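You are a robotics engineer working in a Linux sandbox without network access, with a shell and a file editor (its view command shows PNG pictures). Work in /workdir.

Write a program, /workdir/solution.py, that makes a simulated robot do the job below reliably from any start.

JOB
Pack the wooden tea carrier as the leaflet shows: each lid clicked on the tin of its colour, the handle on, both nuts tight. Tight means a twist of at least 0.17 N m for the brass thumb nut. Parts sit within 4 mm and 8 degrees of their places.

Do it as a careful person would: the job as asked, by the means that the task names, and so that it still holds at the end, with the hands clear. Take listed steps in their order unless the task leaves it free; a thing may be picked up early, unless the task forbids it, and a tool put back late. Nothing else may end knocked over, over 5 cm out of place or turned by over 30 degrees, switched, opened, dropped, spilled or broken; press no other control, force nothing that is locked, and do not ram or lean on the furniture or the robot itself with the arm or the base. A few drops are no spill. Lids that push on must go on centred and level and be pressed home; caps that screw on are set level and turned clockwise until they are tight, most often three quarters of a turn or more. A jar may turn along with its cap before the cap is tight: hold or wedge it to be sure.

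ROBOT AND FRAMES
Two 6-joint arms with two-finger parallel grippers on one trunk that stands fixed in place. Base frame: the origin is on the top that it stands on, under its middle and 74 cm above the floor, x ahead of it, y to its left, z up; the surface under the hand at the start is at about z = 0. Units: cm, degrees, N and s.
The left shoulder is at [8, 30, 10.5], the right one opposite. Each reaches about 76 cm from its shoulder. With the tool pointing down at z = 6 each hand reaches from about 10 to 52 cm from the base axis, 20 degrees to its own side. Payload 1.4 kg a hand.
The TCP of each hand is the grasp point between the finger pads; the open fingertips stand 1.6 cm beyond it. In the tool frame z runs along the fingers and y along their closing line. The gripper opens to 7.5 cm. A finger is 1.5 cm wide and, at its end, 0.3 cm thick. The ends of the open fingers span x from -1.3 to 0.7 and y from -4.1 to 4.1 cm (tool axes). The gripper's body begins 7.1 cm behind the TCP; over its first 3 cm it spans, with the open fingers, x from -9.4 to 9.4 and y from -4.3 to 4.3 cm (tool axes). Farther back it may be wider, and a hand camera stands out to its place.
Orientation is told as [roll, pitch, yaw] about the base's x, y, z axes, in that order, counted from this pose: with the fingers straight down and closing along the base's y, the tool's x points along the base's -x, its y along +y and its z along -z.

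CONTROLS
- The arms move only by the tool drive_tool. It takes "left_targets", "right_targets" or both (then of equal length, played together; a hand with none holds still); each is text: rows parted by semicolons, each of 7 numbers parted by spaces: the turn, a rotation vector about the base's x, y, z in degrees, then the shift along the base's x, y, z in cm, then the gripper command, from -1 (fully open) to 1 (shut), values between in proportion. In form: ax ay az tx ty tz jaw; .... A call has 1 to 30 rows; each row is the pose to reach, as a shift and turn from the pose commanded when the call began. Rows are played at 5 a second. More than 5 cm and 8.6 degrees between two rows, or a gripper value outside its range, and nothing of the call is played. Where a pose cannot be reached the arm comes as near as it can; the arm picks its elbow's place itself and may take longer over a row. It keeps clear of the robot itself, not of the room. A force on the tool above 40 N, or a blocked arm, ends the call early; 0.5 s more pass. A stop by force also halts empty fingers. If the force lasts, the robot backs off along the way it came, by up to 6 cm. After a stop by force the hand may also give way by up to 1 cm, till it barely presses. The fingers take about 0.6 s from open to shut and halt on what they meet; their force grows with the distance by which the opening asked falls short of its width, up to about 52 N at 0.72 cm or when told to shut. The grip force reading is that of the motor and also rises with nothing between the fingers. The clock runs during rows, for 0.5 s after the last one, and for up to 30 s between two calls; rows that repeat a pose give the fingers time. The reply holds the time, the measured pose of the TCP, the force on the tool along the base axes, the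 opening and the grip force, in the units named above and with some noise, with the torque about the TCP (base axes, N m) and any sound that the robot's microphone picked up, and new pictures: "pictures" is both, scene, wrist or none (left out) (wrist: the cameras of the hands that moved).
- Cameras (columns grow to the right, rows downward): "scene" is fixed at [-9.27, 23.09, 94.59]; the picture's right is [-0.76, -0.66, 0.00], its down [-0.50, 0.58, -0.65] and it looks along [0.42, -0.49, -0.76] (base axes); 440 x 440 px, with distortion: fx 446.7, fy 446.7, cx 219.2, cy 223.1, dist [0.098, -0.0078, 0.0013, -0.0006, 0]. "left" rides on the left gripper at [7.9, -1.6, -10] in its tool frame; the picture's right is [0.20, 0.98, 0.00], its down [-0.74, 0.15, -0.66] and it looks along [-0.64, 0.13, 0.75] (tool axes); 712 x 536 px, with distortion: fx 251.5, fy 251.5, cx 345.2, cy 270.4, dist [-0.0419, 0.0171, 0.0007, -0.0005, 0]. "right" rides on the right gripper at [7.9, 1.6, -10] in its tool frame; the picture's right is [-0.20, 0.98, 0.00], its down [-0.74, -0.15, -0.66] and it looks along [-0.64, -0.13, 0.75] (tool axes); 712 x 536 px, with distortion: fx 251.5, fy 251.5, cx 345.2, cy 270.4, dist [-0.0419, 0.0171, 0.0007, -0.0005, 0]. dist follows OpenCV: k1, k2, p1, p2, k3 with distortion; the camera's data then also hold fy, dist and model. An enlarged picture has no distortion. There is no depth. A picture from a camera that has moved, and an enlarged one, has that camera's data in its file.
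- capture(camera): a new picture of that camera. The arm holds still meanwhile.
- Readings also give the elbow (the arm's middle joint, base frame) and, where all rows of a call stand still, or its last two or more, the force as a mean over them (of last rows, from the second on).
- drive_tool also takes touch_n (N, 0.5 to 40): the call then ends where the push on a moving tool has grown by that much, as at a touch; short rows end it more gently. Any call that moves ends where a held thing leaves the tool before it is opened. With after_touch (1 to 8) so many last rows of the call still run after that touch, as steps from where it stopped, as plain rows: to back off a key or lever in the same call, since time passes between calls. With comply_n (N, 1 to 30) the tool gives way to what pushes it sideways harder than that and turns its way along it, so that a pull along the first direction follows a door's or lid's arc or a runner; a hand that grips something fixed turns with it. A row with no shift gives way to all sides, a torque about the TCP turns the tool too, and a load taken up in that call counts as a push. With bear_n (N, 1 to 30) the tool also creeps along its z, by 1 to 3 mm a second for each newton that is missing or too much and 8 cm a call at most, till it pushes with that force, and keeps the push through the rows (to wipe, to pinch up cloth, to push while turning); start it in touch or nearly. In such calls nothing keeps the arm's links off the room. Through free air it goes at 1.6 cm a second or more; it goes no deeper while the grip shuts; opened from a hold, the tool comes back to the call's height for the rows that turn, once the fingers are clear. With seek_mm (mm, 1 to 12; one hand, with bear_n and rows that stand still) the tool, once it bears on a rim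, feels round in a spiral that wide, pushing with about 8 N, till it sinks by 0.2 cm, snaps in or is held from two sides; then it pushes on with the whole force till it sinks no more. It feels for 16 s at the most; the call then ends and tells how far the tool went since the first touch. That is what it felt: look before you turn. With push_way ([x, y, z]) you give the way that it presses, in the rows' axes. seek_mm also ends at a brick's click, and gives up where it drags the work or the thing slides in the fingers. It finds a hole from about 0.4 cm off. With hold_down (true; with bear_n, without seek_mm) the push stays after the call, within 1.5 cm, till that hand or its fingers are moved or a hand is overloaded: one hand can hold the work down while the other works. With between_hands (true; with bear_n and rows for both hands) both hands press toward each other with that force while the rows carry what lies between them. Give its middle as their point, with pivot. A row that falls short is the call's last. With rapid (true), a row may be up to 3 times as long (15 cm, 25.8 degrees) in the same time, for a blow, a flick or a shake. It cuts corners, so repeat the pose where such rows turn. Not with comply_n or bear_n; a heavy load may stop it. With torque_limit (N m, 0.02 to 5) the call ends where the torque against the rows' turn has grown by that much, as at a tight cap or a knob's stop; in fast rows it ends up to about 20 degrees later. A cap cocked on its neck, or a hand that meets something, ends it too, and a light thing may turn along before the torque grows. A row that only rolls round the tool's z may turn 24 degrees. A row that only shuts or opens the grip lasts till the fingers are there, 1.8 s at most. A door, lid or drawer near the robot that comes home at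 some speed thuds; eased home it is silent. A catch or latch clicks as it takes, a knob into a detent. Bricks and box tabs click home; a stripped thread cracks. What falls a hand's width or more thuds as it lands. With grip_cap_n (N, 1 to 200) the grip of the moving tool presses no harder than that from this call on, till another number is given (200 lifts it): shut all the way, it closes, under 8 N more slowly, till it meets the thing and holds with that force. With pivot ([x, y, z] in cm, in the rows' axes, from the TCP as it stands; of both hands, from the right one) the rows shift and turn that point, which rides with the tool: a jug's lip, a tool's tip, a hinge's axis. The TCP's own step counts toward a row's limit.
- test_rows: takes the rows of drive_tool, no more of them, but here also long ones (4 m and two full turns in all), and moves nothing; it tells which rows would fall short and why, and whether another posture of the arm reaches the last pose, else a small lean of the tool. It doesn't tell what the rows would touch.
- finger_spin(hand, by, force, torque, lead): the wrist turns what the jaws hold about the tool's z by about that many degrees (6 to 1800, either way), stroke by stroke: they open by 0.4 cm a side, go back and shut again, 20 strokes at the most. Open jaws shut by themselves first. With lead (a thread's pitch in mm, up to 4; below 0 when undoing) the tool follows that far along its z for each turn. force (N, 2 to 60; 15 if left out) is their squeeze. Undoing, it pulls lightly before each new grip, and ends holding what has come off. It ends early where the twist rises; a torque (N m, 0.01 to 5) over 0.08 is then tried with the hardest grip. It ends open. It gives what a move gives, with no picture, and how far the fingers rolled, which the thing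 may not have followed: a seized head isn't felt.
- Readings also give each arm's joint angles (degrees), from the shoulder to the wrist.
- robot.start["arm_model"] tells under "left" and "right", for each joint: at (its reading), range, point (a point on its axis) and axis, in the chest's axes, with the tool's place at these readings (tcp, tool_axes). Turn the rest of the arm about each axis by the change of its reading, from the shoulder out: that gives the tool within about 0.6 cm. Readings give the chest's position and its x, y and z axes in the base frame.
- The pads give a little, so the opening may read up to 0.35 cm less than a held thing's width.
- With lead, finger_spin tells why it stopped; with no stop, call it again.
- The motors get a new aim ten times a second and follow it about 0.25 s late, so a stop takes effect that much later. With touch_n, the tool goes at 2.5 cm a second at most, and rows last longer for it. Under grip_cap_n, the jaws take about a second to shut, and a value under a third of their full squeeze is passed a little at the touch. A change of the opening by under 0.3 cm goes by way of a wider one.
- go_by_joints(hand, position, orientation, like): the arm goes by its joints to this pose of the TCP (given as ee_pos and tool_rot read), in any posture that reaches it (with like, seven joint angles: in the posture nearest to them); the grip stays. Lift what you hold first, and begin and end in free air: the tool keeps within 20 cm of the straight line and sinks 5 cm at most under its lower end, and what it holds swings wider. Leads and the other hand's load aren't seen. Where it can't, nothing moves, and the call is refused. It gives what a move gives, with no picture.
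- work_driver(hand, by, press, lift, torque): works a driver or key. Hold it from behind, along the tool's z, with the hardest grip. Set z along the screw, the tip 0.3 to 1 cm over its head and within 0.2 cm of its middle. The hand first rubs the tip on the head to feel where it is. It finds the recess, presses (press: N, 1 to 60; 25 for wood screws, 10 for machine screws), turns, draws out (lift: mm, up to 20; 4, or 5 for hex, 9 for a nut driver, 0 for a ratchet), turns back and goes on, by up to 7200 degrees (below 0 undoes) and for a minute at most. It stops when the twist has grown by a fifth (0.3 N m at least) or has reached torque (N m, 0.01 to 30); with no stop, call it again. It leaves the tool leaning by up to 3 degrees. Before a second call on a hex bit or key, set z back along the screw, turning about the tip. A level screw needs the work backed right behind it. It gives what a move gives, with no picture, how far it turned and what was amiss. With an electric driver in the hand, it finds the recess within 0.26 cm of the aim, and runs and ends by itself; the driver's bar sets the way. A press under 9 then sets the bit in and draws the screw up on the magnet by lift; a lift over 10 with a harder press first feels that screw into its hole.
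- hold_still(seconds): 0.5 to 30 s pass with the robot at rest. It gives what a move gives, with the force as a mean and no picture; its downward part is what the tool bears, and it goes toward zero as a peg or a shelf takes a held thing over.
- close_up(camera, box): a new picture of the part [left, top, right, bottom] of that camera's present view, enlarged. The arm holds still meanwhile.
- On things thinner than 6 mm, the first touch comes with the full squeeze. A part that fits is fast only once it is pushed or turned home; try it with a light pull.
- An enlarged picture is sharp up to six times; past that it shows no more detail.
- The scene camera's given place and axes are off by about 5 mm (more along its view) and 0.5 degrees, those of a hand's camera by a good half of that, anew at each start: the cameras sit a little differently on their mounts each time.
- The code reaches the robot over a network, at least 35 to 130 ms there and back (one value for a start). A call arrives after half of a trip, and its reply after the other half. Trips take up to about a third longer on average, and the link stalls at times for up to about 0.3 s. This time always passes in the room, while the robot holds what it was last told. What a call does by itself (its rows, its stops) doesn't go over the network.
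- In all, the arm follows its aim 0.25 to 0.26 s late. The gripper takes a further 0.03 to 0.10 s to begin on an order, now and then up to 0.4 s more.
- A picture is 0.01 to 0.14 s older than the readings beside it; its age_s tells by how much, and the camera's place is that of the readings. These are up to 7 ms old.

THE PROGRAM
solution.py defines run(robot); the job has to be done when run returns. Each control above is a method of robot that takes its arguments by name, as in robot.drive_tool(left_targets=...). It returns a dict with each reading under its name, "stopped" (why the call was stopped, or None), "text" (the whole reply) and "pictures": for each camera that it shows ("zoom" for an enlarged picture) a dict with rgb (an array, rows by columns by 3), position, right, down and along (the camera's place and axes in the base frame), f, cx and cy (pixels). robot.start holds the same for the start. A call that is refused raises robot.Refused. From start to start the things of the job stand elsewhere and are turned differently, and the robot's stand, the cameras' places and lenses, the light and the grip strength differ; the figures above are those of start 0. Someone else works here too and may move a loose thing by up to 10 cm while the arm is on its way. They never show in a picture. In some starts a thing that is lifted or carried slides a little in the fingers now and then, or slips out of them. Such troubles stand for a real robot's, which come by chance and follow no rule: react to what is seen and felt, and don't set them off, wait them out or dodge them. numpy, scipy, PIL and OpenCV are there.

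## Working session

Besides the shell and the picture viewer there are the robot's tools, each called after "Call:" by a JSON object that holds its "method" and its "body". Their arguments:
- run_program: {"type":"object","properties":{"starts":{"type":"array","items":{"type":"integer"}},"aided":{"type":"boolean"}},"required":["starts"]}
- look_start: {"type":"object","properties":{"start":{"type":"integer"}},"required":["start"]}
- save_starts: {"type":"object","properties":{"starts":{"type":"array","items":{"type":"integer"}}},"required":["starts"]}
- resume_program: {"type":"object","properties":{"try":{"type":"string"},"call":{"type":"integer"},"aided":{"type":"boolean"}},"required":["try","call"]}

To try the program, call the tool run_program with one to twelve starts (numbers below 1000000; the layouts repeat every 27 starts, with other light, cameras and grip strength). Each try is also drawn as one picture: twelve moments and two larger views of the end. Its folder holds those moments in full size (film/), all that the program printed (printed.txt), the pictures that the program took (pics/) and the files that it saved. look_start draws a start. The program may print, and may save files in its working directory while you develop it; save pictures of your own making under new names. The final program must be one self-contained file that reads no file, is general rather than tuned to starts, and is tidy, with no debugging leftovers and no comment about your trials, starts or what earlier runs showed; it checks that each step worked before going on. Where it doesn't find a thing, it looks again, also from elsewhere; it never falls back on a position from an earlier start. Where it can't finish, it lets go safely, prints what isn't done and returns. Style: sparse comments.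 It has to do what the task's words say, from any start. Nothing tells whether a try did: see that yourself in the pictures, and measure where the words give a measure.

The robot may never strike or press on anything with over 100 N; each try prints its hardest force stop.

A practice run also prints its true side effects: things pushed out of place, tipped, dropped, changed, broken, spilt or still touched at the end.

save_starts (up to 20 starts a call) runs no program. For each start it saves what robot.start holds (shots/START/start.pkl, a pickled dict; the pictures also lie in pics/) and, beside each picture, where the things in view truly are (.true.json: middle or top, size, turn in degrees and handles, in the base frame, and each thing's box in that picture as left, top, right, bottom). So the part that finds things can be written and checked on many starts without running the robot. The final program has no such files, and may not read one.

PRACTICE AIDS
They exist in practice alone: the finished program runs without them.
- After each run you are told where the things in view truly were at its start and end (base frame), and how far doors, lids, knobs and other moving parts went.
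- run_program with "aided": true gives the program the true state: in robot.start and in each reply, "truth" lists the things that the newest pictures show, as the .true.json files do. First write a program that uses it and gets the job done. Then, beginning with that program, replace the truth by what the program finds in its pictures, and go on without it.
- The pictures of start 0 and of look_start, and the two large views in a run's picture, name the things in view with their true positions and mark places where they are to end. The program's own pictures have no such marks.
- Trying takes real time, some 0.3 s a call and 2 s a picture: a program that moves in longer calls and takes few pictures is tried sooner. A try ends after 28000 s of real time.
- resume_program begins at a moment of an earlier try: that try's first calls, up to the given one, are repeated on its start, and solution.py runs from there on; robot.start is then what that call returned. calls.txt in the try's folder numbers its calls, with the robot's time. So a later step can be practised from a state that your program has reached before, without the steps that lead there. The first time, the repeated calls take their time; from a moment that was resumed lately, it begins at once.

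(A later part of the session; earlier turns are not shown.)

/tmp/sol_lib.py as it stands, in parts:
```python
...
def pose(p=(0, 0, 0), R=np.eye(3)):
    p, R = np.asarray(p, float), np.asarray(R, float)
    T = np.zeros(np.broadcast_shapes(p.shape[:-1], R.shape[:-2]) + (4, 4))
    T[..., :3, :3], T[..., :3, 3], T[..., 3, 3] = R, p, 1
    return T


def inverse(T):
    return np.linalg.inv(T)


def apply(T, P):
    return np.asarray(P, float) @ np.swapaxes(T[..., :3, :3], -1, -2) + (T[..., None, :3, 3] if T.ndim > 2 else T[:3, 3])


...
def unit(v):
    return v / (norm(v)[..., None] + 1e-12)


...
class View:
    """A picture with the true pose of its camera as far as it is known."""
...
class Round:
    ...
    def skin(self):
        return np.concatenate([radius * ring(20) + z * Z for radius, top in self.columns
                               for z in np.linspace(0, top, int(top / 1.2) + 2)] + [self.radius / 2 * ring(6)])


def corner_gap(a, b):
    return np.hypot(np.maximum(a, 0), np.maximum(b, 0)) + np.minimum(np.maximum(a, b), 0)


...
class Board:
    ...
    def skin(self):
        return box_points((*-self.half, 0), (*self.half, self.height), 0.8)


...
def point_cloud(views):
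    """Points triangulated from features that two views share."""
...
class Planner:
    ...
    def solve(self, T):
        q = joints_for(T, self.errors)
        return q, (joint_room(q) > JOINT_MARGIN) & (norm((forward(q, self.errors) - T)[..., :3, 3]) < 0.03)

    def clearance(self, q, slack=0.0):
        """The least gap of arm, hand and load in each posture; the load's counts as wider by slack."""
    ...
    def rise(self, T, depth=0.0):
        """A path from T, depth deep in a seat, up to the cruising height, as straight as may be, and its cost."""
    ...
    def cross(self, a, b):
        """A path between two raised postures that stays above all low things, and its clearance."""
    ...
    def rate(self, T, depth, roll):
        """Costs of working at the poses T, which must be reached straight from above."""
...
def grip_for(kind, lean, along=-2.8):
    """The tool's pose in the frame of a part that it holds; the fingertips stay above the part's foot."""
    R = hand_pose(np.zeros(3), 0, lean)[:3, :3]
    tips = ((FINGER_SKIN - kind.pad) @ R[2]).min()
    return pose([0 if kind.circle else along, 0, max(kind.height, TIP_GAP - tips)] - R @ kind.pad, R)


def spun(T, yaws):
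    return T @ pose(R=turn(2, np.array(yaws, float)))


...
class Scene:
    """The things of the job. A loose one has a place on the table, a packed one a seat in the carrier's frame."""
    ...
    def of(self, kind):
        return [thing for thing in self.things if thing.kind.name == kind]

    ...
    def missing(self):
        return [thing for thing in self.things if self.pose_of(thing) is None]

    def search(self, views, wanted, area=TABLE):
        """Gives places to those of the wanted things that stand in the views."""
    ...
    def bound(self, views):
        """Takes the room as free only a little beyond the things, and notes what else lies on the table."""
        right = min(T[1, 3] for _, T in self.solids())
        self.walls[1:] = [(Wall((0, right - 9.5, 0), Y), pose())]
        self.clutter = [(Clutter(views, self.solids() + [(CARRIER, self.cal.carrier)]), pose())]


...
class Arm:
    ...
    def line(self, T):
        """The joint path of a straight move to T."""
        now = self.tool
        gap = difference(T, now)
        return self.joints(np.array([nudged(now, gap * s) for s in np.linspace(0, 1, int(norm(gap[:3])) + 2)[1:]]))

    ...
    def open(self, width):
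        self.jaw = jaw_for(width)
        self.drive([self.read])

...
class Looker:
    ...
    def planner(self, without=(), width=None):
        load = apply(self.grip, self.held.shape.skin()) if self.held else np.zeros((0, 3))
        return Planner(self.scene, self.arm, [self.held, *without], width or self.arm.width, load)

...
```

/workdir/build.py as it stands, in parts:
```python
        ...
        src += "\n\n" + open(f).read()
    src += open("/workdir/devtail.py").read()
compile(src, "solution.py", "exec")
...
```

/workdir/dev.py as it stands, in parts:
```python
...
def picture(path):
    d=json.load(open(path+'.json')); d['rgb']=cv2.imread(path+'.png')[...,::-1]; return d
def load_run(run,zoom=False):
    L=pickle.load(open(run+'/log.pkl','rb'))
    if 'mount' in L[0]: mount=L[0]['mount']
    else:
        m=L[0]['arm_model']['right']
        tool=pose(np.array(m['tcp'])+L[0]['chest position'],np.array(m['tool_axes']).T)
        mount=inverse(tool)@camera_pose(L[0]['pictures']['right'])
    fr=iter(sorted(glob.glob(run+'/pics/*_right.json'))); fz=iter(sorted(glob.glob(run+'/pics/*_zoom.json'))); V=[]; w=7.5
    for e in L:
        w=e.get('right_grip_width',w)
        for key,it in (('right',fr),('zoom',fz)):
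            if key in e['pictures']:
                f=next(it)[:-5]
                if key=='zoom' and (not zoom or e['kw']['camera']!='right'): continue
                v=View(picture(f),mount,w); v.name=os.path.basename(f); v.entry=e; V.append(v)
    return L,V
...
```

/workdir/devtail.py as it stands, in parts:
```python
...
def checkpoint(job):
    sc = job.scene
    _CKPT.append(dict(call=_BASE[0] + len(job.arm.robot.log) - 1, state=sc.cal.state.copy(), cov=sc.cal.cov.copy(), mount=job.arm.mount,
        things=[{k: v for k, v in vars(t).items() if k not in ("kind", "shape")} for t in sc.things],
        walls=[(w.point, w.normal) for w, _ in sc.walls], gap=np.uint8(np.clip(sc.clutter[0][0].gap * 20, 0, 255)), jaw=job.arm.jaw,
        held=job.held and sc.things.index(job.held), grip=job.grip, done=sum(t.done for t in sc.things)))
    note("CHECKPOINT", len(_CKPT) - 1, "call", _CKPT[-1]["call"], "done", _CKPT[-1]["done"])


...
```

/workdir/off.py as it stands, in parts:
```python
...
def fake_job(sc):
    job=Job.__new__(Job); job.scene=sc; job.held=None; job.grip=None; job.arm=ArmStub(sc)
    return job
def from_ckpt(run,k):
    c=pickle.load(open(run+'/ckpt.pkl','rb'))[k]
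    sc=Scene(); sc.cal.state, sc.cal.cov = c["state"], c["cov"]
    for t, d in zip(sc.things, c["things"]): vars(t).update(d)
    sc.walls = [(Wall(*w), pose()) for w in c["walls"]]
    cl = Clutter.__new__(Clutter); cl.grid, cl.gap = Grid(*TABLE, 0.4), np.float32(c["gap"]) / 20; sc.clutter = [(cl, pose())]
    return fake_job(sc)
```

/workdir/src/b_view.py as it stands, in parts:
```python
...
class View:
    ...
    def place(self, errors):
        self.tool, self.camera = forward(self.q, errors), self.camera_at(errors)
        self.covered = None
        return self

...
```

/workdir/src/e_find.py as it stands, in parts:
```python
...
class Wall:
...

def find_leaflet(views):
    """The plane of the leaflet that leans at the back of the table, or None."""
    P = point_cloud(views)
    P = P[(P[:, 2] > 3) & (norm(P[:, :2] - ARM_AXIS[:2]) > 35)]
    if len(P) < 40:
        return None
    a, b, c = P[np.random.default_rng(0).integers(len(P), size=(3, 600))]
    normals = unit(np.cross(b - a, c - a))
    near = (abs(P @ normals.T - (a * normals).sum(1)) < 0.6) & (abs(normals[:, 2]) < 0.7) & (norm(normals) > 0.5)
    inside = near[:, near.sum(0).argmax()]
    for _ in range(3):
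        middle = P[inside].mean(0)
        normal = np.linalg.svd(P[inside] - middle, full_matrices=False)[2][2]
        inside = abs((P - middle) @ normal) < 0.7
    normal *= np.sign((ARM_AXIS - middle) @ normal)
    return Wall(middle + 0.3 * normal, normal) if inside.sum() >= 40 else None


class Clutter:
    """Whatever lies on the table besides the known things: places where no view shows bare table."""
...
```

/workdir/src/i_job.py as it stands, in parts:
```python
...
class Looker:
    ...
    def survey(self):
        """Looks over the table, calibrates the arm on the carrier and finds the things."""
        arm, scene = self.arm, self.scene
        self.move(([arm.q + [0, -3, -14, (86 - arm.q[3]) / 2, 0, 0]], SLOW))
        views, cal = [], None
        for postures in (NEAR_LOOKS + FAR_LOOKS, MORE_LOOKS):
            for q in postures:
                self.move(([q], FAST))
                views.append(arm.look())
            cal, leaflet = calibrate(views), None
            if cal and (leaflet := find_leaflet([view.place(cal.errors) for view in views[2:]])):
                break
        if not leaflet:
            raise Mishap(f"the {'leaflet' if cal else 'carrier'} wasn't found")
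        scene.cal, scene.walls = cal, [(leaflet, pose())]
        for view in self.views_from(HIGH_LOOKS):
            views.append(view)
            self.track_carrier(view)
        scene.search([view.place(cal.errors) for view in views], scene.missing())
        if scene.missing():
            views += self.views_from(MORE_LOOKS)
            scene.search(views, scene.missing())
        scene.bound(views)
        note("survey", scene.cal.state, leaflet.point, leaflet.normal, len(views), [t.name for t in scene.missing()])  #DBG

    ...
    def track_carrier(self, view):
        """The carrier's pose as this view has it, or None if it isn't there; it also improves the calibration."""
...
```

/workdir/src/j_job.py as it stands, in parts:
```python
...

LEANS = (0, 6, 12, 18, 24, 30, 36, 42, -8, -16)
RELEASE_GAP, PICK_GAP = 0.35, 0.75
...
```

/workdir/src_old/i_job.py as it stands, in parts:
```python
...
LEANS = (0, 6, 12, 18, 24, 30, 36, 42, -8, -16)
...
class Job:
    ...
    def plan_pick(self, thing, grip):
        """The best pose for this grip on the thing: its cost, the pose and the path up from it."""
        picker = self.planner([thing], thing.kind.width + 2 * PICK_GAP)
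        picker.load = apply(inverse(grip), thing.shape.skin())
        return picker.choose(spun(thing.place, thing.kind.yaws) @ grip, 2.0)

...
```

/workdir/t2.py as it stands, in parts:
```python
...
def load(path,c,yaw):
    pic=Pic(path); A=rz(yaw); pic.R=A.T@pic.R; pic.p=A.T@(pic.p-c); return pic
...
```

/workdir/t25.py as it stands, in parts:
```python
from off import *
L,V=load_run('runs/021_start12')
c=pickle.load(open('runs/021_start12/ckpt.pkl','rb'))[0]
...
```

View /workdir/v/a.png

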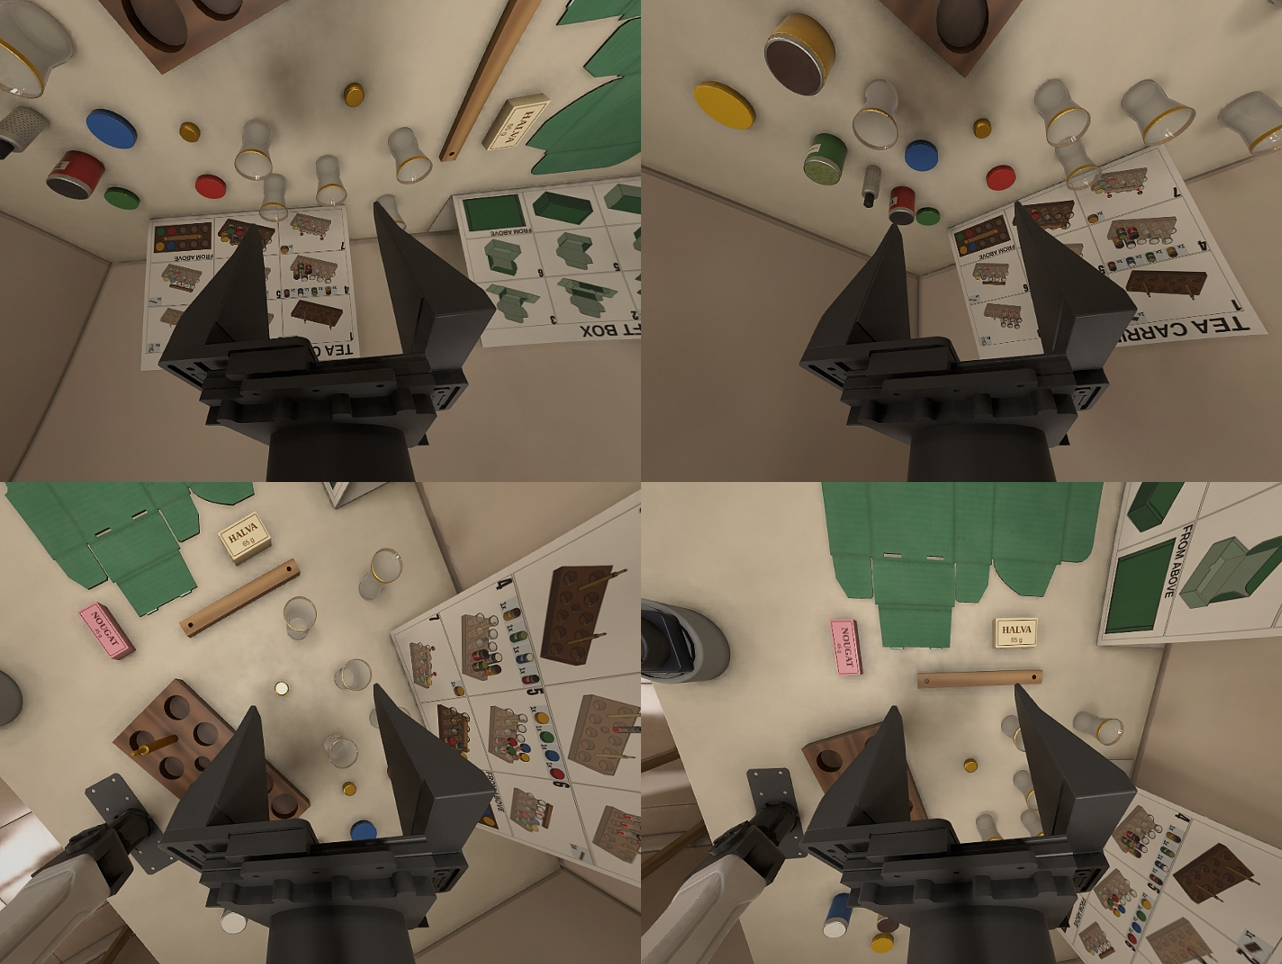

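```bash
cd /workdir && ls -la --time-style=full-iso runs/022_start33/notes.txt | cut -c30-; for s in 27 28 30 31 34 35 36 37 38 39 40; do echo -n "$s:$(ls runs/022_start$s/pics | wc -l) "; done; echo; cat > t27.py <<'EOF'
from off import *
import resource
ims=[]
for run in ('022_start33','021_start2','021_start12','021_start14'):
    L,V=load_run('runs/'+run)
    st=[l for l in open('runs/'+run+'/notes.txt') if l.startswith('survey')][0]
    st=np.array(st[st.index('[')+1:st.index(']')].split(),float)
    V=[v.place(st[:22]) for v in V[1:16]]
    im=np.full((640,330,3),255,np.uint8)
    for views,col in ((V[2:],(0,160,0)),(V[2:9],(0,0,255))):
        P=point_cloud(views); P=P[P[:,2]>2.5]
        print(run,len(P))
        for p in P: cv2.circle(im,(int((p[0]-p[2]*.326-35)*5),int((40-p[1])*5)),1,col,-1)
    for y in range(-80,41,20): cv2.putText(im,str(y),(0,(40-y)*5),0,.4,(0,0,0))
    for x in range(40,100,10): cv2.putText(im,str(x),((x-35)*5-8,630),0,.4,(0,0,0))
    ims.append(im)
cv2.imwrite('v/a.png',np.hstack(ims)); print(resource.getrusage(0).ru_maxrss/1e3)
EOF
python3 t27.py; cat src/b_view.py | sed -n 1,95p
```

```text
1 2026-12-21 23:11:22.183336025 +0000 runs/022_start33/notes.txt
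27:204 28:188 30:204 31:216 34:202 35:194 36:186 37:202 38:200 39:182 40:198 
022_start33 2135
022_start33 675
021_start2 2974
021_start2 961
021_start12 3073
021_start12 972
021_start14 3205
021_start14 773
1207.088
# ---------------------------------------------------------------- pictures

class View:
    """A picture with the true pose of its camera as far as it is known."""

    def __init__(self, picture, mount, width):
        self.rgb = np.ascontiguousarray(picture["rgb"])
        self.f, self.centre = picture["f"], np.array([picture["cx"], picture["cy"]])
        self.dist = picture.get("dist", [0] * 5)
        self.mount, self.width = mount, width
        self.q = nominal_joints(camera_pose(picture) @ inverse(mount))
        self.number = picture.get("number")  #DBG
        self.smooth = cv2.GaussianBlur(self.rgb.astype(np.float32), (0, 0), 0.7)
        self.size = np.array(self.rgb.shape[1::-1])
        self.white = None
        self.place(NO_ERRORS)

    def camera_at(self, errors, play=0.0):
        return forward(self.q + play, errors) @ nudged(self.mount, errors[MOUNT])

    def place(self, errors):
        self.tool, self.camera = forward(self.q, errors), self.camera_at(errors)
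        self.covered = None
        return self

    @property
    def eye(self):
        return self.camera[:3, 3]

    def project(self, P):
        C = (P - self.eye) @ self.camera[:3, :3]
        depth = np.maximum(C[..., 2], 1e-3)
        x, y = np.clip(C[..., 0] / depth, -9, 9), np.clip(C[..., 1] / depth, -9, 9)
        k1, k2, p1, p2 = self.dist[:4]
        r2 = np.minimum(x * x + y * y, 4)
        gain = 1 + k1 * r2 + k2 * r2 * r2
        uv = np.stack([x * gain + 2 * p1 * x * y + p2 * (r2 + 2 * x * x),
                       y * gain + 2 * p2 * x * y + p1 * (r2 + 2 * y * y)], -1)
        return np.where(C[..., 2:] > 0.5, uv * self.f + self.centre, -1e4)

    def sample(self, image, uv):
        flat = uv.reshape(-1, uv.shape[-2] if uv.ndim > 2 else 1, 2).astype(np.float32)
        parts = [cv2.remap(image, flat[i:i + 30000], None, cv2.INTER_LINEAR, borderMode=cv2.BORDER_REPLICATE)
                 for i in range(0, len(flat), 30000)]
        return np.concatenate(parts).reshape(uv.shape[:-1] + image.shape[2:])

    def hand_mask(self):
        if self.covered is None:
            mask = np.zeros(self.rgb.shape[:2], np.uint8)
            bodies = [box_corners((-9.4, -4.5, -9.4), (0.9, 4.5, -6.2)), box_corners((-7.3, -2.9, -14), (-1.5, 2.9, -9))]
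            for side in (-1, 1):
                corners = finger_corners(self.width, side)
                bodies += [corners[i:i + 8] for i in range(0, len(corners) - 4, 4)]
            for body in bodies:
                uv = self.project(apply(self.tool, body))
                cv2.fillConvexPoly(mask, cv2.convexHull(uv[uv[:, 0] > -9e3].round().astype(np.int32)), 1)
            gap = cv2.distanceTransform(1 - mask, cv2.DIST_L2, 3)
            self.covered = (gap < 0.018 * self.f).astype(np.float32)
        return self.covered

    def shows(self, P, border=3):
        uv = self.project(P)
        inside = ((uv > border) & (uv < self.size - 1 - border)).all(-1)
        return inside & (self.sample(self.hand_mask(), uv) < 0.5)

    def find_edges(self, P, tangent, sign, reach):
        """For each model point the nearby picture edge: offset along the normal, the normal, the contrast."""
        uv = self.project(P)
        along = unit(self.project(P + 0.02 * tangent) - uv)
        normal = np.c_[-along[:, 1], along[:, 0]]
        step = max(0.5, reach / 10)
        s = np.arange(-reach - 2 * step, reach + 2.01 * step, step)
        image = self.smooth if step <= 0.8 else cv2.GaussianBlur(self.smooth, (0, 0), 0.7 * step)
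        line = uv[:, None] + s[None, :, None] * normal[:, None]
        left, middle, right = (self.sample(image, line + k * along[:, None]) for k in (-1.2, 0, 1.2))
        profile = (left + middle + right) / 3
        change = profile[:, 2:] - profile[:, :-2]
        grey = change @ np.float32([0.4, 0.4, 0.2])
        colour = norm(change - grey[..., None])
        slope = np.where(sign[:, None] == 0, np.hypot(grey, 0.8 * colour), grey * sign[:, None])
        level = profile[:, 2:-2].mean(-1) + 25
        peak = (slope[:, 1:-1] >= slope[:, :-2]) & (slope[:, 1:-1] >= slope[:, 2:])
        peak &= norm(right - left)[:, 2:-2] / 2.4 < 0.6 * norm(change)[:, 1:-1] / (2 * step)
        contrast = np.where(peak, slope[:, 1:-1], 0) / level
        score = np.sqrt(np.maximum(contrast, 0)) * np.exp(-0.5 * (s[2:-2] / (0.8 * reach)) ** 2)
        rows, i = np.arange(len(P)), score.argmax(1)
        a, b, c = slope[rows, i], slope[rows, i + 1], slope[rows, i + 2]
        offset = s[i + 2] + step * np.clip(0.5 * (a - c) / np.minimum(a - 2 * b + c, -1e-6), -1, 1)
        return offset, normal, contrast[rows, i]

    def plane(self, grid, z):
        """The picture as seen straight down on the level z, and where that is valid."""
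        uv = cv2.resize(self.project(grid.knots + z * Z).astype(np.float32), grid.size, interpolation=cv2.INTER_LINEAR)
        valid = cv2.remap(1 - self.hand_mask(), uv, None, cv2.INTER_NEAREST)
        return cv2.remap(self.smooth, uv, None, cv2.INTER_LINEAR, borderMode=cv2.BORDER_REPLICATE), valid
```

View /workdir/v/a.png

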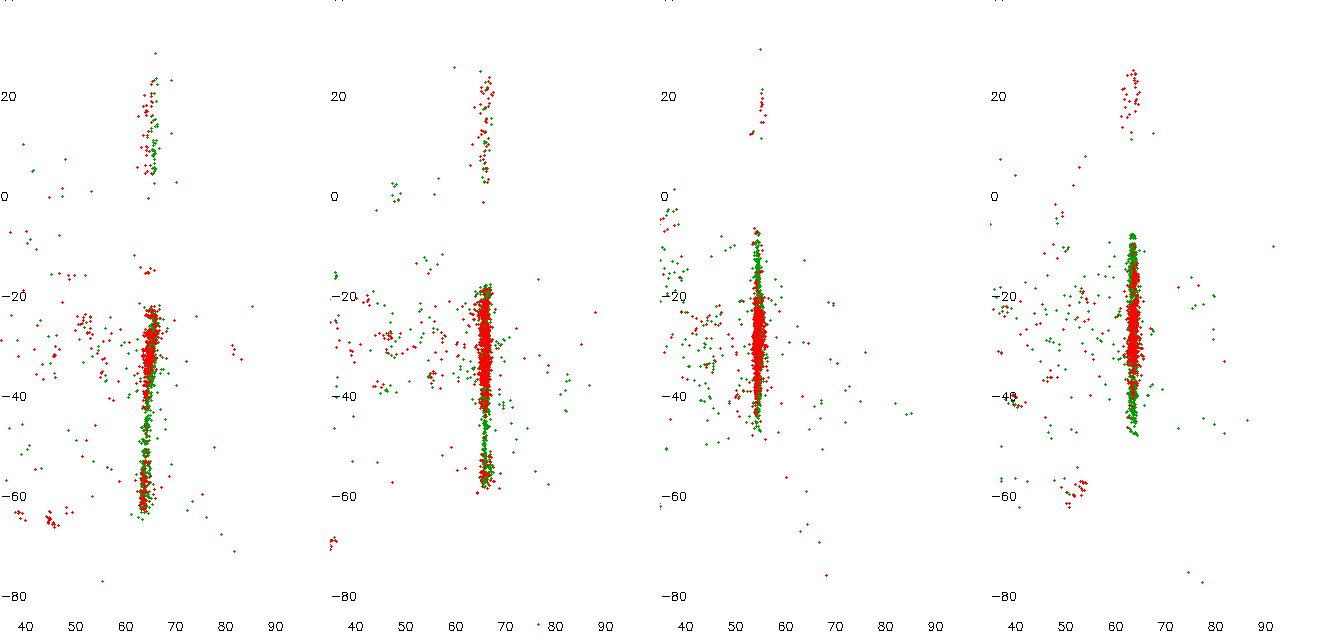

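```bash
cd /workdir && python3 - <<'EOF'
def sub(path,a,b):
    s=open(path).read(); assert s.count(a)==1,(path,a,s.count(a)); open(path,'w').write(s.replace(a,b)) 
sub('src/e_find.py','''def find_leaflet(views):
    """The plane of the leaflet that leans at the back of the table, or None."""
''','''class Leaflets(Wall):
    """The plane in which the leaflets lean. Beside them the table is free as far back as their tops."""

    def __init__(self, point, normal, marks):
        super().__init__(point, normal)
        self.across = unit(np.cross(Z, normal))
        self.foot = Wall(point + point[2] / normal[:2].dot(normal[:2]) * normal[2] * normal * [1, 1, 0], unit(normal * [1, 1, 0]))
        self.depth = 27 * normal[2]
        seen = np.sort(marks @ self.across)
        seen = seen[(abs(seen - seen[:, None]) < 2).sum(1) > 2]
        seen = np.r_[seen[0] - 20, seen, seen[-1] + 20]
        self.openings = [(a + 3, b - 3) for a, b in zip(seen, seen[1:]) if b - a > 15]

    def distance(self, P):
        beside = np.max([np.minimum(P @ self.across - a, b - P @ self.across) for a, b in self.openings], 0)
        return np.minimum(corner_gap(super().distance(P), beside), self.foot.distance(P) + self.depth)


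def find_leaflets(views):
    """The leaflets that lean at the back of the table, or None."""
''')
sub('src/e_find.py','''    return Wall(middle + 0.3 * normal, normal) if inside.sum() >= 40 else None''','''    marks = P[(abs((P - middle) @ normal) < 1.5) & (P[:, 2] > 9)]
    return Leaflets(middle + 0.3 * normal, normal, marks) if inside.sum() >= 40 and len(marks) >= 20 else None''')
s=open('src/i_job.py').read().replace('find_leaflet(','find_leaflets(')
s=s.replace('''            self.track_carrier(view)
        scene.search([view.place(cal.errors) for view in views], scene.missing())
''','''            self.track_carrier(view)
        scene.walls = [(find_leaflets([view.place(cal.errors) for view in views][2:]) or leaflet, pose())]
        scene.search(views, scene.missing())
''').replace("leaflet.point, leaflet.normal, len(views)","leaflet.point, leaflet.normal, np.array(scene.walls[0][0].openings).ravel(), len(views)")
open('src/i_job.py','w').write(s)
s=open('devtail.py').read()
s=s.replace('walls=[(w.point, w.normal) for w, _ in sc.walls]','walls=[(w.point, w.normal) for w, _ in sc.walls], leaf=dict(vars(sc.walls[0][0]), foot=vars(sc.walls[0][0].foot))')
s=s.replace('''    cl = Clutter.__new__''','''    if "leaf" in c:
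        lf = Leaflets.__new__(Leaflets); vars(lf).update(c["leaf"], foot=Wall(**c["leaf"]["foot"])); sc.walls[0] = (lf, pose())
    cl = Clutter.__new__''')
open('devtail.py','w').write(s)
s=open('off.py').read()
s=s.replace('''    cl = Clutter.__new__''','''    if "leaf" in c:
        lf = Leaflets.__new__(Leaflets); vars(lf).update(c["leaf"], foot=Wall(**c["leaf"]["foot"])); sc.walls[0] = (lf, pose())
    cl = Clutter.__new__''')
open('off.py','w').write(s)
s=open('dev.py').read()
s=s.replace("def load_run(run,zoom=False):","def load_run(run,zoom=False,only=None):").replace("                v=View(picture(f),mount,w)","                if only is not None and len(V) not in only: V.append(None); continue\n                v=View(picture(f),mount,w)")
open('dev.py','w').write(s)
EOF
cat > t27.py <<'EOF'
from off import *
for run in ('022_start33','021_start2','021_start12','021_start14','021_start5'):
    L,V=load_run('runs/'+run,only=range(16))
    st=[l for l in open('runs/'+run+'/notes.txt') if l.startswith('survey')][0]
    st=np.array(st[st.index('[')+1:st.index(']')].split(),float)
    V=[v.place(st[:22]) for v in V[1:16]]
    for views in (V[2:9],V[2:]):
        t=time.time(); lf=find_leaflets(views)
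        print(run,lf.normal,lf.foot.point[0].round(1),round(lf.depth,1),np.array(lf.openings).ravel().round(1)*lf.across[1].round(),round(time.time()-t,1))
    if '33' in run:
        sc=Scene(); sc.cal.state=st; sc.walls=[(lf,pose())]; sc.search(V,sc.missing()); sc.bound(V); print([t.name for t in sc.missing()])
        job=fake_job(sc); g=max(sc.of('glass'),key=lambda t:t.place[0,3]); print(g.place[:3,3],[round(job.plan_pick(g,grip_for(g.kind,l))[0],2) for l in LEANS])
EOF
python3 t27.py
```

```text
022_start33 [-0.95   0.024  0.312] 64.2 8.4 [ 42.4  28.4   4.  -17.5 -39.7 -50.4 -63.  -77. ] 1.6
022_start33 [-0.937  0.046  0.346] 63.9 9.3 [ 35.7  21.7   5.5 -14.5 -63.4 -77.4] 2.9
[]
[ 65.246 -13.118   0.   ] [inf, inf, inf, inf, inf, inf, inf, inf, inf, inf]
021_start2 [-0.94   0.004  0.342] 65.3 9.2 [ 41.9  27.9   5.5 -14.5 -60.5 -74.5] 1.2
021_start2 [-0.94  -0.001  0.342] 65.3 9.2 [ 41.4  27.4   1.4 -14.  -60.8 -74.8] 2.5
021_start12 [-0.947  0.015  0.321] 53.9 8.7 [ 34.9  20.9  13.5  -2.8 -43.3 -57.3] 1.2
021_start12 [-0.94   0.002  0.341] 53.8 9.2 [ 34.   20.   12.6  -3.3 -49.2 -63.2] 2.5
021_start14 [-0.944  0.009  0.329] 63.1 8.9 [ 43.5  29.5  14.1  -9.1 -39.6 -53.6] 1.3
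021_start14 [-0.937 -0.     0.349] 62.7 9.4 [ 42.9  28.9  13.5  -4.1 -50.  -64. ] 2.7
021_start5 [-0.945  0.007  0.327] 63.6 8.8 [ 41.1  27.1   5.4 -14.4 -56.6 -70.6] 1.1
021_start5 [-0.941  0.008  0.337] 63.7 9.1 [ 41.9  27.9   2.3 -11.4 -57.8 -71.8] 2.3
```

```bash
cd /workdir && cat > t28.py <<'EOF'
from off import *
ims=[]
for run in ('022_start33','021_start2','021_start12','021_start14','021_start5'):
    L,V=load_run('runs/'+run,only=range(16))
    st=[l for l in open('runs/'+run+'/notes.txt') if l.startswith('survey')][0]
    st=np.array(st[st.index('[')+1:st.index(']')].split(),float)
    V=[v.place(st[:22]) for v in V[1:16]]
    lf=find_leaflets(V[2:]); P=point_cloud(V[2:]); P=P[abs((P-lf.point)@lf.normal+.3)<1.5]
    im=np.full((190,1000,3),255,np.uint8)
    # rectified leaflet plane from the best view
    for p in P: cv2.circle(im,(int((45-p[1])*8),int(185-p[2]*6)),1,(0,0,255),-1)
    for y in range(-70,41,10): cv2.putText(im,str(y),((45-y)*8-10,12),0,.4,(0,0,0)); cv2.line(im,((45-y)*8,14),((45-y)*8,190),(200,200,200))
    cv2.line(im,(0,185-54),(1000,185-54),(255,0,0))
    ims.append(im)
cv2.imwrite('v/a.png',np.vstack(ims))
EOF
python3 t28.py
```

```text
(no output)
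```

View /workdir/v/a.png

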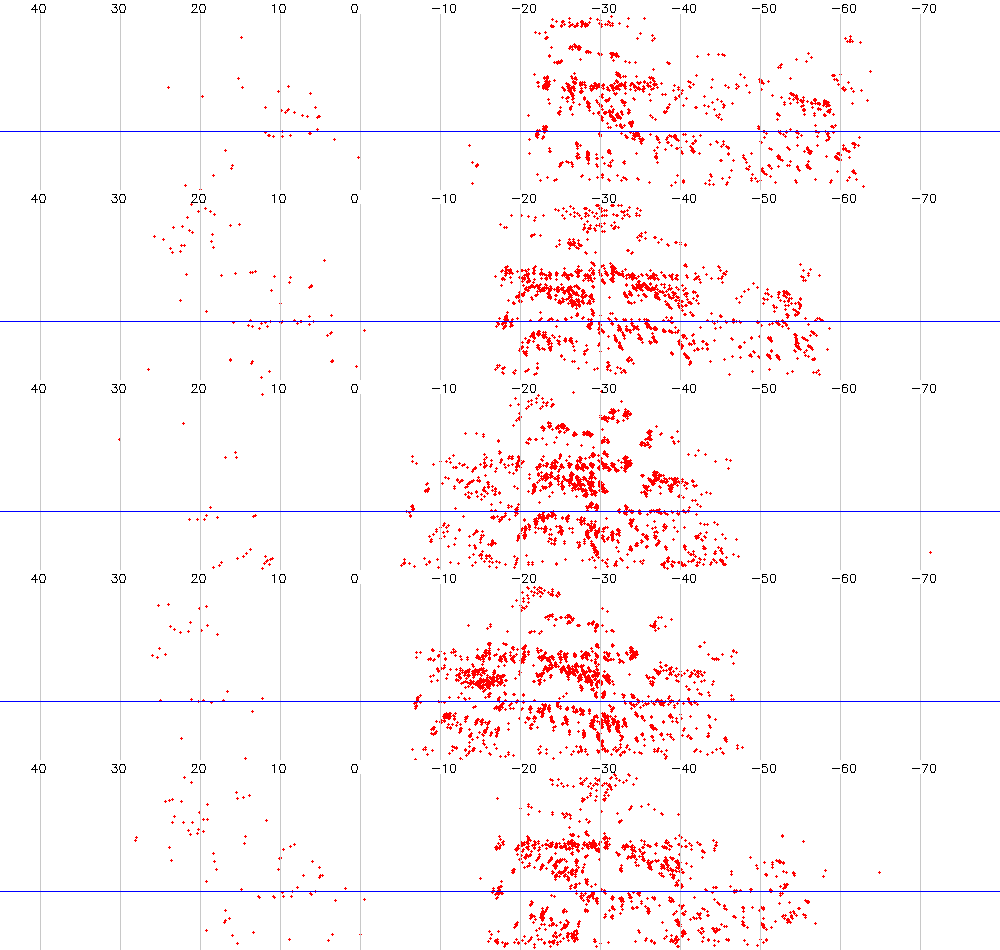

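```bash
cd /workdir && sed -i 's/self.openings = \[(a + 3, b - 3)/self.openings = [(a + 2.2, b - 2.2)/' src/e_find.py && cat > t27.py <<'EOF'
from off import *
run='022_start33'
if not os.path.exists('/tmp/sc33.pkl') or len(sys.argv)>1:
    L,V=load_run('runs/'+run,only=range(16))
    st=[l for l in open('runs/'+run+'/notes.txt') if l.startswith('survey')][0]
    st=np.array(st[st.index('[')+1:st.index(']')].split(),float)
    V=[v.place(st[:22]) for v in V[1:16]]
    lf=find_leaflets(V[2:])
    sc=Scene(); sc.cal.state=st; sc.walls=[(lf,pose())]; sc.search(V,sc.missing()); sc.bound(V); print([t.name for t in sc.missing()])
    pickle.dump(sc,open('/tmp/sc33.pkl','wb'))
sc=pickle.load(open('/tmp/sc33.pkl','rb'))
job=fake_job(sc); g=max(sc.of('glass'),key=lambda t:t.place[0,3]); print(g.place[:3,3])
for lean in (24,30,36,42,48,54):
    grip=grip_for(g.kind,lean); p=job.planner([g],g.kind.width+1.5); p.load=apply(inverse(grip),g.shape.skin())
    T=spun(g.place,g.kind.yaws)@grip; q,ok=p.solve(T); r=p.rate(T,1.5,113)
    print(lean,ok.sum(),np.isfinite(r).sum(),r.min().round(2), q[r.argmin()].round() if np.isfinite(r.min()) else q[ok][:3].round(), p.clearance(q[ok],np.inf).round(1) if ok.any() else '', p.rise(T[r.argmin()],1.5)[1])
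EOF
python3 t27.py 1
```

```text
[]
[ 65.246 -13.118   0.   ]
24 0 0 inf []  1.3666666666666636
30 0 0 inf []  1.03333333333333
36 0 0 inf []  0.6999999999999967
42 6 0 inf [[ 18.  57.  39.  46. 102.  15.]
 [ 17.  56.  43.  43.  96.   8.]
 [ 16.  55.  44.  42.  90.   2.]] [-0.5 -0.6 -0.6 -0.1  1.5  1.3] 0.42222222222221895
48 11 3 0.24 [ 21.  55.  46.  40. 116.  27.] [-1.2 -1.3 -1.3 -0.3  1.5  0.6 -0.2 -0.3  2.7  1.9  0.1] 0.3888888888888889
54 13 4 0.11 [ 23.  53.  52.  34. 125.  32.] [-1.7 -1.8 -2.1 -0.3  1.5  0.6 -0.9 -1.  -1.3  2.9  2.6  1.9  0.1] 0.2777777777777778
```

```bash
cd /workdir && sed -i 's/^LEANS = (0, 6, 12, 18, 24, 30, 36, 42, -8, -16)/LEANS = (0, 6, 12, 18, 24, 30, 36, 42, 48, -8, -16)/' src/j_job.py && cat >> t27.py <<'EOF'
print([round(job.plan_pick(g,grip_for(g.kind,l),[t for t in sc.of('glass')])[0],2) for l in LEANS])
EOF
python3 t27.py | tail -1; python3 build.py
```

```text
[inf, inf, inf, inf, inf, inf, inf, np.float64(0.73), np.float64(0.28), inf, inf]
```

Call:
{"method": "run_program", "body": {"starts": [60,66,54,55,57,58]}}

```text
start 60: the program ran to its end; ended at 1483 s after 699 calls; force stops 0; side effects: none; picture: runs/023_start60/film.png
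truly, at the start (base frame, cm): wooden tea carrier middle [24.9, -28.9, 6.5], turned -74.0 degrees; tea glass middle [49.4, -13.4, 3.8], turned 125.0 degrees; tea glass middle [64.1, -13.0, 3.8], turned 56.0 degrees; tea glass middle [45.5, -34.7, 3.8], turned 67.0 degrees; tea glass middle [55.4, -34.4, 3.8], turned 61.0 degrees; tea glass middle [52.8, -24.9, 3.8], turned -154.0 degrees; tea glass middle [32.7, -51.7, 3.8], turned 2.0 degrees; red tin middle [47.0, -62.8, 2.9], turned -63.0 degrees; blue tin middle [14.7, -52.9, 2.9], turned -10.0 degrees; green tin middle [32.8, -63.6, 2.9], turned -82.0 degrees; yellow tin middle [24.9, -53.6, 2.9], turned -56.0 degrees; tea infuser middle [39.7, -62.3, 3.9], turned 161.0 degrees; wooden handle bar middle [43.3, -4.9, 0.7], turned 2.0 degrees; red lid middle [54.7, -46.0, 0.6], turned 24.0 degrees; blue lid middle [42.3, -53.9, 0.6], turned -66.0 degrees; green lid middle [54.9, -63.4, 0.6], turned -95.0 degrees
truly, at the end (base frame, cm): wooden tea carrier middle [25.1, -28.8, 6.5], turned -75.0 degrees; tea glass middle [17.9, -18.0, 4.6], turned -130.0 degrees; tea glass middle [26.0, -15.9, 4.6], turned 140.0 degrees; tea glass middle [21.3, -29.9, 4.6], turned 29.0 degrees; tea glass middle [29.1, -27.9, 4.6], turned 1.0 degrees; tea glass middle [27.5, -21.8, 4.6], turned -154.0 degrees; tea glass middle [19.7, -23.9, 4.6], turned 99.0 degrees; red tin middle [22.9, -35.9, 3.7], turned -63.0 degrees; blue tin middle [30.7, -33.8, 3.7], turned 171.0 degrees; green tin middle [24.5, -41.8, 3.7], turned -164.0 degrees; yellow tin middle [32.4, -39.6, 3.7], turned -41.0 degrees; tea infuser middle [24.2, -25.8, 4.7], turned 64.0 degrees; wooden handle bar middle [25.1, -28.8, 11.4], turned -75.0 degrees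; red lid middle [22.9, -35.9, 6.4], turned -6.0 degrees; blue lid middle [30.7, -33.8, 6.4], turned 47.0 degrees; green lid middle [24.5, -41.8, 6.4], turned -133.0 degrees
the carrier is packed
calls 700 shots 148 cpu 237

start 66: the program ran to its end; ended at 904 s after 510 calls; force stops 1, the hardest at 42 N; side effects: none; picture: runs/023_start66/film.png
truly, at the start (base frame, cm): wooden tea carrier middle [19.3, -20.7, 6.5], turned -90.0 degrees; tea glass middle [39.7, -4.8, 3.8], turned 37.0 degrees; tea glass middle [32.7, -30.1, 3.8], turned -169.0 degrees; tea glass middle [35.3, -42.4, 3.8], turned -139.0 degrees; tea glass middle [31.2, -22.2, 3.8], turned -78.0 degrees; tea glass middle [48.9, -14.2, 3.8], turned 39.0 degrees; tea glass middle [45.4, -25.6, 3.8], turned -150.0 degrees; red tin middle [20.4, -42.1, 2.9], turned 23.0 degrees; blue tin middle [5.5, -45.7, 2.9], turned 61.0 degrees; green tin middle [33.5, -61.4, 2.9], turned 78.0 degrees; yellow tin middle [15.5, -52.6, 2.9], turned -6.0 degrees; tea infuser middle [46.8, -33.5, 3.9], turned 24.0 degrees; wooden handle bar middle [17.1, -0.5, 0.7], turned -1.0 degrees; red lid middle [48.8, -40.7, 0.6], turned -121.0 degrees; blue lid middle [48.8, -51.7, 0.6], turned -128.0 degrees; green lid middle [40.2, -13.7, 0.6], turned 24.0 degrees
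truly, at the end (base frame, cm): wooden tea carrier middle [20.7, -19.9, 6.5], turned -85.0 degrees; tea glass middle [24.3, -13.4, 4.6], turned 83.0 degrees; tea glass middle [16.0, -14.1, 4.6], turned -84.0 degrees; tea glass middle [24.9, -19.4, 4.6], turned -134.0 degrees; tea glass middle [16.7, -20.3, 4.6], turned -73.0 degrees; tea glass middle [23.6, -7.2, 4.6], turned -8.0 degrees; tea glass middle [15.4, -8.0, 4.6], turned -39.0 degrees; red tin middle [39.4, -50.3, 2.3], turned 8.0 degrees; blue tin middle [5.5, -45.7, 2.9], turned 61.0 degrees; green tin middle [24.7, -57.1, 2.9], turned 75.0 degrees; tea infuser middle [20.3, -16.7, 4.7], turned 75.0 degrees; wooden handle bar middle [31.4, -3.6, 0.7], turned 92.0 degrees; red lid middle [48.8, -40.7, 0.6], turned -121.0 degrees; blue lid middle [48.9, -51.8, 0.6], turned -128.0 degrees; green lid middle [40.2, -13.7, 0.6], turned 24.0 degrees; yellow lid middle [35.0, -52.2, 0.6], turned 9.0 degrees
the arm was stopped (stopped in row 2 (right hand): the force on the tool passed its limit at 42 N (the readings are from after the stop); the commanded pose is now the measured one)
the green tin isn't where it was
the red tin slipped out
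the red tin wasn't found
the red tin wasn't found
too many tries have failed
not done: red tin, green tin, blue tin, yellow tin, red lid, green lid, blue lid, yellow lid, handle, nut, nut
calls 511 shots 135 cpu 211

start 54: the program ran to its end; ended at 1452 s after 703 calls; force stops 0; side effects: none; picture: runs/023_start54/film.png
truly, at the start (base frame, cm): wooden tea carrier middle [24.1, -17.6, 6.5], turned -80.0 degrees; tea glass middle [38.8, -13.7, 3.8], turned 112.0 degrees; tea glass middle [43.0, -44.1, 3.8], turned 52.0 degrees; tea glass middle [49.3, -15.2, 3.8], turned 141.0 degrees; tea glass middle [58.2, -3.4, 3.8], turned -168.0 degrees; tea glass middle [56.0, -35.2, 3.8], turned -30.0 degrees; tea glass middle [50.9, -22.6, 3.8], turned 91.0 degrees; blue tin middle [34.2, -41.1, 2.9], turned -118.0 degrees; green tin middle [43.0, -55.1, 2.9], turned 9.0 degrees; yellow tin middle [26.1, -40.0, 2.9], turned -103.0 degrees; tea infuser middle [58.7, -42.4, 3.9], turned -76.0 degrees; wooden handle bar middle [49.8, 3.0, 0.7], turned 179.0 degrees; red lid middle [39.7, -62.8, 0.6], turned 103.0 degrees; blue lid middle [26.8, -48.7, 0.6], turned -91.0 degrees; green lid middle [51.5, -50.6, 0.6], turned 109.0 degrees; yellow lid middle [42.2, -31.0, 0.6], turned -133.0 degrees
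truly, at the end (base frame, cm): wooden tea carrier middle [24.3, -17.8, 6.5], turned -80.0 degrees; tea glass middle [20.4, -18.6, 4.6], turned 114.0 degrees; tea glass middle [19.3, -12.5, 4.6], turned 138.0 degrees; tea glass middle [18.2, -6.4, 4.6], turned -28.0 degrees; tea glass middle [26.3, -4.9, 4.6], turned -121.0 degrees; tea glass middle [27.4, -11.1, 4.6], turned -72.0 degrees; tea glass middle [28.3, -17.1, 4.6], turned 161.0 degrees; red tin middle [21.3, -24.6, 3.7], turned -5.0 degrees; blue tin middle [29.5, -23.2, 3.7], turned 5.0 degrees; green tin middle [22.5, -30.6, 3.7], turned 11.0 degrees; yellow tin middle [30.5, -29.2, 3.7], turned -93.0 degrees; tea infuser middle [23.7, -14.7, 4.7], turned 54.0 degrees; wooden handle bar middle [24.4, -17.9, 11.4], turned -80.0 degrees; red lid middle [21.3, -24.6, 6.4], turned -172.0 degrees; blue lid middle [29.5, -23.2, 6.4], turned 46.0 degrees; green lid middle [22.5, -30.6, 6.4], turned 142.0 degrees
the yellow lid isn't where it was
the nut can't be put in place in this grip
the carrier is packed
calls 704 shots 157 cpu 217

start 55: the program ran to its end; ended at 1411 s after 709 calls; force stops 0; side effects: none; picture: runs/023_start55/film.png
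truly, at the start (base frame, cm): wooden tea carrier middle [23.9, -30.5, 6.5], turned -96.0 degrees; tea glass middle [38.1, -4.3, 3.8], turned -114.0 degrees; tea glass middle [41.4, -22.3, 3.8], turned -61.0 degrees; tea glass middle [48.9, -18.2, 3.8], turned 0.0 degrees; tea glass middle [52.7, -35.4, 3.8], turned 115.0 degrees; tea glass middle [39.3, -32.4, 3.8], turned -13.0 degrees; tea glass middle [48.7, -26.8, 3.8], turned -87.0 degrees; red tin middle [45.4, -67.8, 2.9], turned -84.0 degrees; blue tin middle [5.3, -46.9, 2.9], turned -114.0 degrees; green tin middle [36.7, -69.9, 2.9], turned 96.0 degrees; yellow tin middle [43.5, -54.1, 2.9], turned -85.0 degrees; tea infuser middle [52.2, -55.1, 3.9], turned -21.0 degrees; wooden handle bar middle [33.5, -10.0, 0.7], turned 0.0 degrees; red lid middle [34.5, -52.1, 0.6], turned -78.0 degrees; blue lid middle [58.1, -62.5, 0.6], turned -49.0 degrees; green lid middle [15.0, -67.3, 0.6], turned 128.0 degrees
truly, at the end (base frame, cm): wooden tea carrier middle [23.9, -30.7, 6.5], turned -97.0 degrees; tea glass middle [21.2, -18.0, 4.6], turned -53.0 degrees; tea glass middle [20.7, -24.0, 4.6], turned -68.0 degrees; tea glass middle [28.6, -25.0, 4.6], turned -171.0 degrees; tea glass middle [29.4, -18.8, 4.6], turned 64.0 degrees; tea glass middle [19.8, -30.3, 4.6], turned -5.0 degrees; tea glass middle [28.1, -31.2, 4.6], turned -64.0 degrees; red tin middle [19.2, -36.5, 3.7], turned 16.0 degrees; blue tin middle [27.3, -37.3, 3.7], turned 90.0 degrees; green tin middle [18.5, -42.5, 3.7], turned -54.0 degrees; yellow tin middle [26.6, -43.4, 3.7], turned -159.0 degrees; tea infuser middle [24.2, -27.7, 4.7], turned 70.0 degrees; wooden handle bar middle [24.0, -30.6, 11.4], turned 83.0 degrees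; red lid middle [19.2, -36.5, 6.4], turned -100.0 degrees; blue lid middle [27.3, -37.3, 6.4], turned 95.0 degrees; green lid middle [18.5, -42.5, 6.4], turned 106.0 degrees
the carrier is packed
calls 710 shots 148 cpu 232

start 57: the program ran to its end; ended at 1533 s after 763 calls; force stops 0; side effects: none; picture: runs/023_start57/film.png
truly, at the start (base frame, cm): wooden tea carrier middle [27.1, -30.5, 6.5], turned -90.0 degrees; tea glass middle [40.4, -23.9, 3.8], turned -28.0 degrees; tea glass middle [35.9, -4.0, 3.8], turned 79.0 degrees; tea glass middle [39.4, -33.7, 3.8], turned 16.0 degrees; tea glass middle [54.9, -18.3, 3.8], turned 76.0 degrees; tea glass middle [49.2, -35.7, 3.8], turned -39.0 degrees; tea glass middle [51.1, -10.5, 3.8], turned 53.0 degrees; red tin middle [54.9, -58.4, 2.9], turned -145.0 degrees; blue tin middle [17.4, -55.1, 2.9], turned -117.0 degrees; green tin middle [29.6, -58.0, 2.9], turned 44.0 degrees; yellow tin middle [28.4, -67.1, 2.9], turned 59.0 degrees; tea infuser middle [50.8, -46.1, 3.9], turned 94.0 degrees; wooden handle bar middle [33.9, -10.9, 0.7], turned -4.0 degrees; red lid middle [38.3, -56.4, 0.6], turned -122.0 degrees; blue lid middle [51.0, -67.9, 0.6], turned 115.0 degrees; green lid middle [58.8, -47.4, 0.6], turned -165.0 degrees
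truly, at the end (base frame, cm): wooden tea carrier middle [27.2, -30.7, 6.5], turned -90.0 degrees; tea glass middle [23.2, -24.5, 4.6], turned 10.0 degrees; tea glass middle [23.3, -18.4, 4.6], turned 117.0 degrees; tea glass middle [23.2, -30.6, 4.6], turned 31.0 degrees; tea glass middle [31.5, -18.2, 4.6], turned 114.0 degrees; tea glass middle [31.3, -30.7, 4.6], turned -152.0 degrees; tea glass middle [31.4, -24.6, 4.6], turned -30.0 degrees; red tin middle [23.0, -36.9, 3.7], turned -85.0 degrees; blue tin middle [31.3, -37.0, 3.7], turned 33.0 degrees; green tin middle [23.2, -42.9, 3.7], turned 44.0 degrees; yellow tin middle [31.3, -43.0, 3.7], turned 14.0 degrees; tea infuser middle [27.1, -27.5, 4.7], turned 65.0 degrees; wooden handle bar middle [27.2, -30.8, 11.4], turned 90.0 degrees; red lid middle [23.0, -36.9, 6.4], turned -99.0 degrees; blue lid middle [31.3, -37.0, 6.4], turned -66.0 degrees; green lid middle [23.2, -42.9, 6.4], turned 105.0 degrees
the nut can't be put in place in this grip
the nut can't be put in place in this grip
the nut slipped out
the carrier is packed
calls 764 shots 166 cpu 241

start 58: the program ran to its end; ended at 1003 s after 558 calls; force stops 0; side effects: none; picture: runs/023_start58/film.png
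truly, at the start (base frame, cm): wooden tea carrier middle [22.5, -35.9, 6.5], turned -93.0 degrees; tea glass middle [50.5, -11.3, 3.8], turned 171.0 degrees; tea glass middle [38.6, -27.1, 3.8], turned 84.0 degrees; tea glass middle [42.9, -52.8, 3.8], turned -10.0 degrees; tea glass middle [42.7, -39.9, 3.8], turned 83.0 degrees; tea glass middle [53.0, -54.2, 3.8], turned 73.0 degrees; tea glass middle [50.4, -71.8, 3.8], turned 40.0 degrees; red tin middle [13.2, -69.3, 2.9], turned -123.0 degrees; blue tin middle [-0.9, -57.7, 2.9], turned 19.0 degrees; green tin middle [4.7, -49.1, 2.9], turned 164.0 degrees; yellow tin middle [16.2, -57.1, 2.9], turned -53.0 degrees; tea infuser middle [49.4, -24.8, 3.9], turned -28.0 degrees; wooden handle bar middle [30.8, -13.7, 0.7], turned -171.0 degrees; red lid middle [41.1, -64.0, 0.6], turned 74.0 degrees; blue lid middle [33.6, -82.2, 0.6], turned -58.0 degrees; green lid middle [36.3, -73.5, 0.6], turned 29.0 degrees
truly, at the end (base frame, cm): wooden tea carrier middle [23.5, -36.0, 6.5], turned -97.0 degrees; tea glass middle [28.3, -30.4, 4.6], turned -98.0 degrees; tea glass middle [20.2, -29.4, 4.6], turned 124.0 degrees; tea glass middle [21.0, -23.4, 4.6], turned 83.0 degrees; tea glass middle [19.5, -35.5, 4.6], turned 9.0 degrees; tea glass middle [27.7, -36.6, 4.6], turned 22.0 degrees; tea glass middle [29.2, -24.2, 4.6], turned 97.0 degrees; red tin middle [18.7, -41.7, 3.7], turned -103.0 degrees; blue tin middle [26.9, -42.7, 3.7], turned -152.0 degrees; green tin middle [18.1, -47.8, 3.7], turned 173.0 degrees; yellow tin middle [11.7, -61.0, 2.4], turned -53.0 degrees; tea infuser middle [23.8, -32.8, 4.7], turned -73.0 degrees; wooden handle bar middle [30.8, -13.7, 0.7], turned -171.0 degrees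; red lid middle [41.1, -64.0, 0.6], turned 74.0 degrees; blue lid middle [33.6, -82.2, 0.6], turned -58.0 degrees; green lid middle [36.3, -73.5, 0.6], turned 29.0 degrees
the red tin slipped out
the yellow tin slipped out
the yellow tin wasn't found
the yellow tin wasn't found
the yellow tin wasn't found
the yellow tin wasn't found
the yellow tin wasn't found
too many tries have failed
not done: yellow tin, red lid, green lid, blue lid, yellow lid, handle, nut, nut
calls 559 shots 190 cpu 233
```

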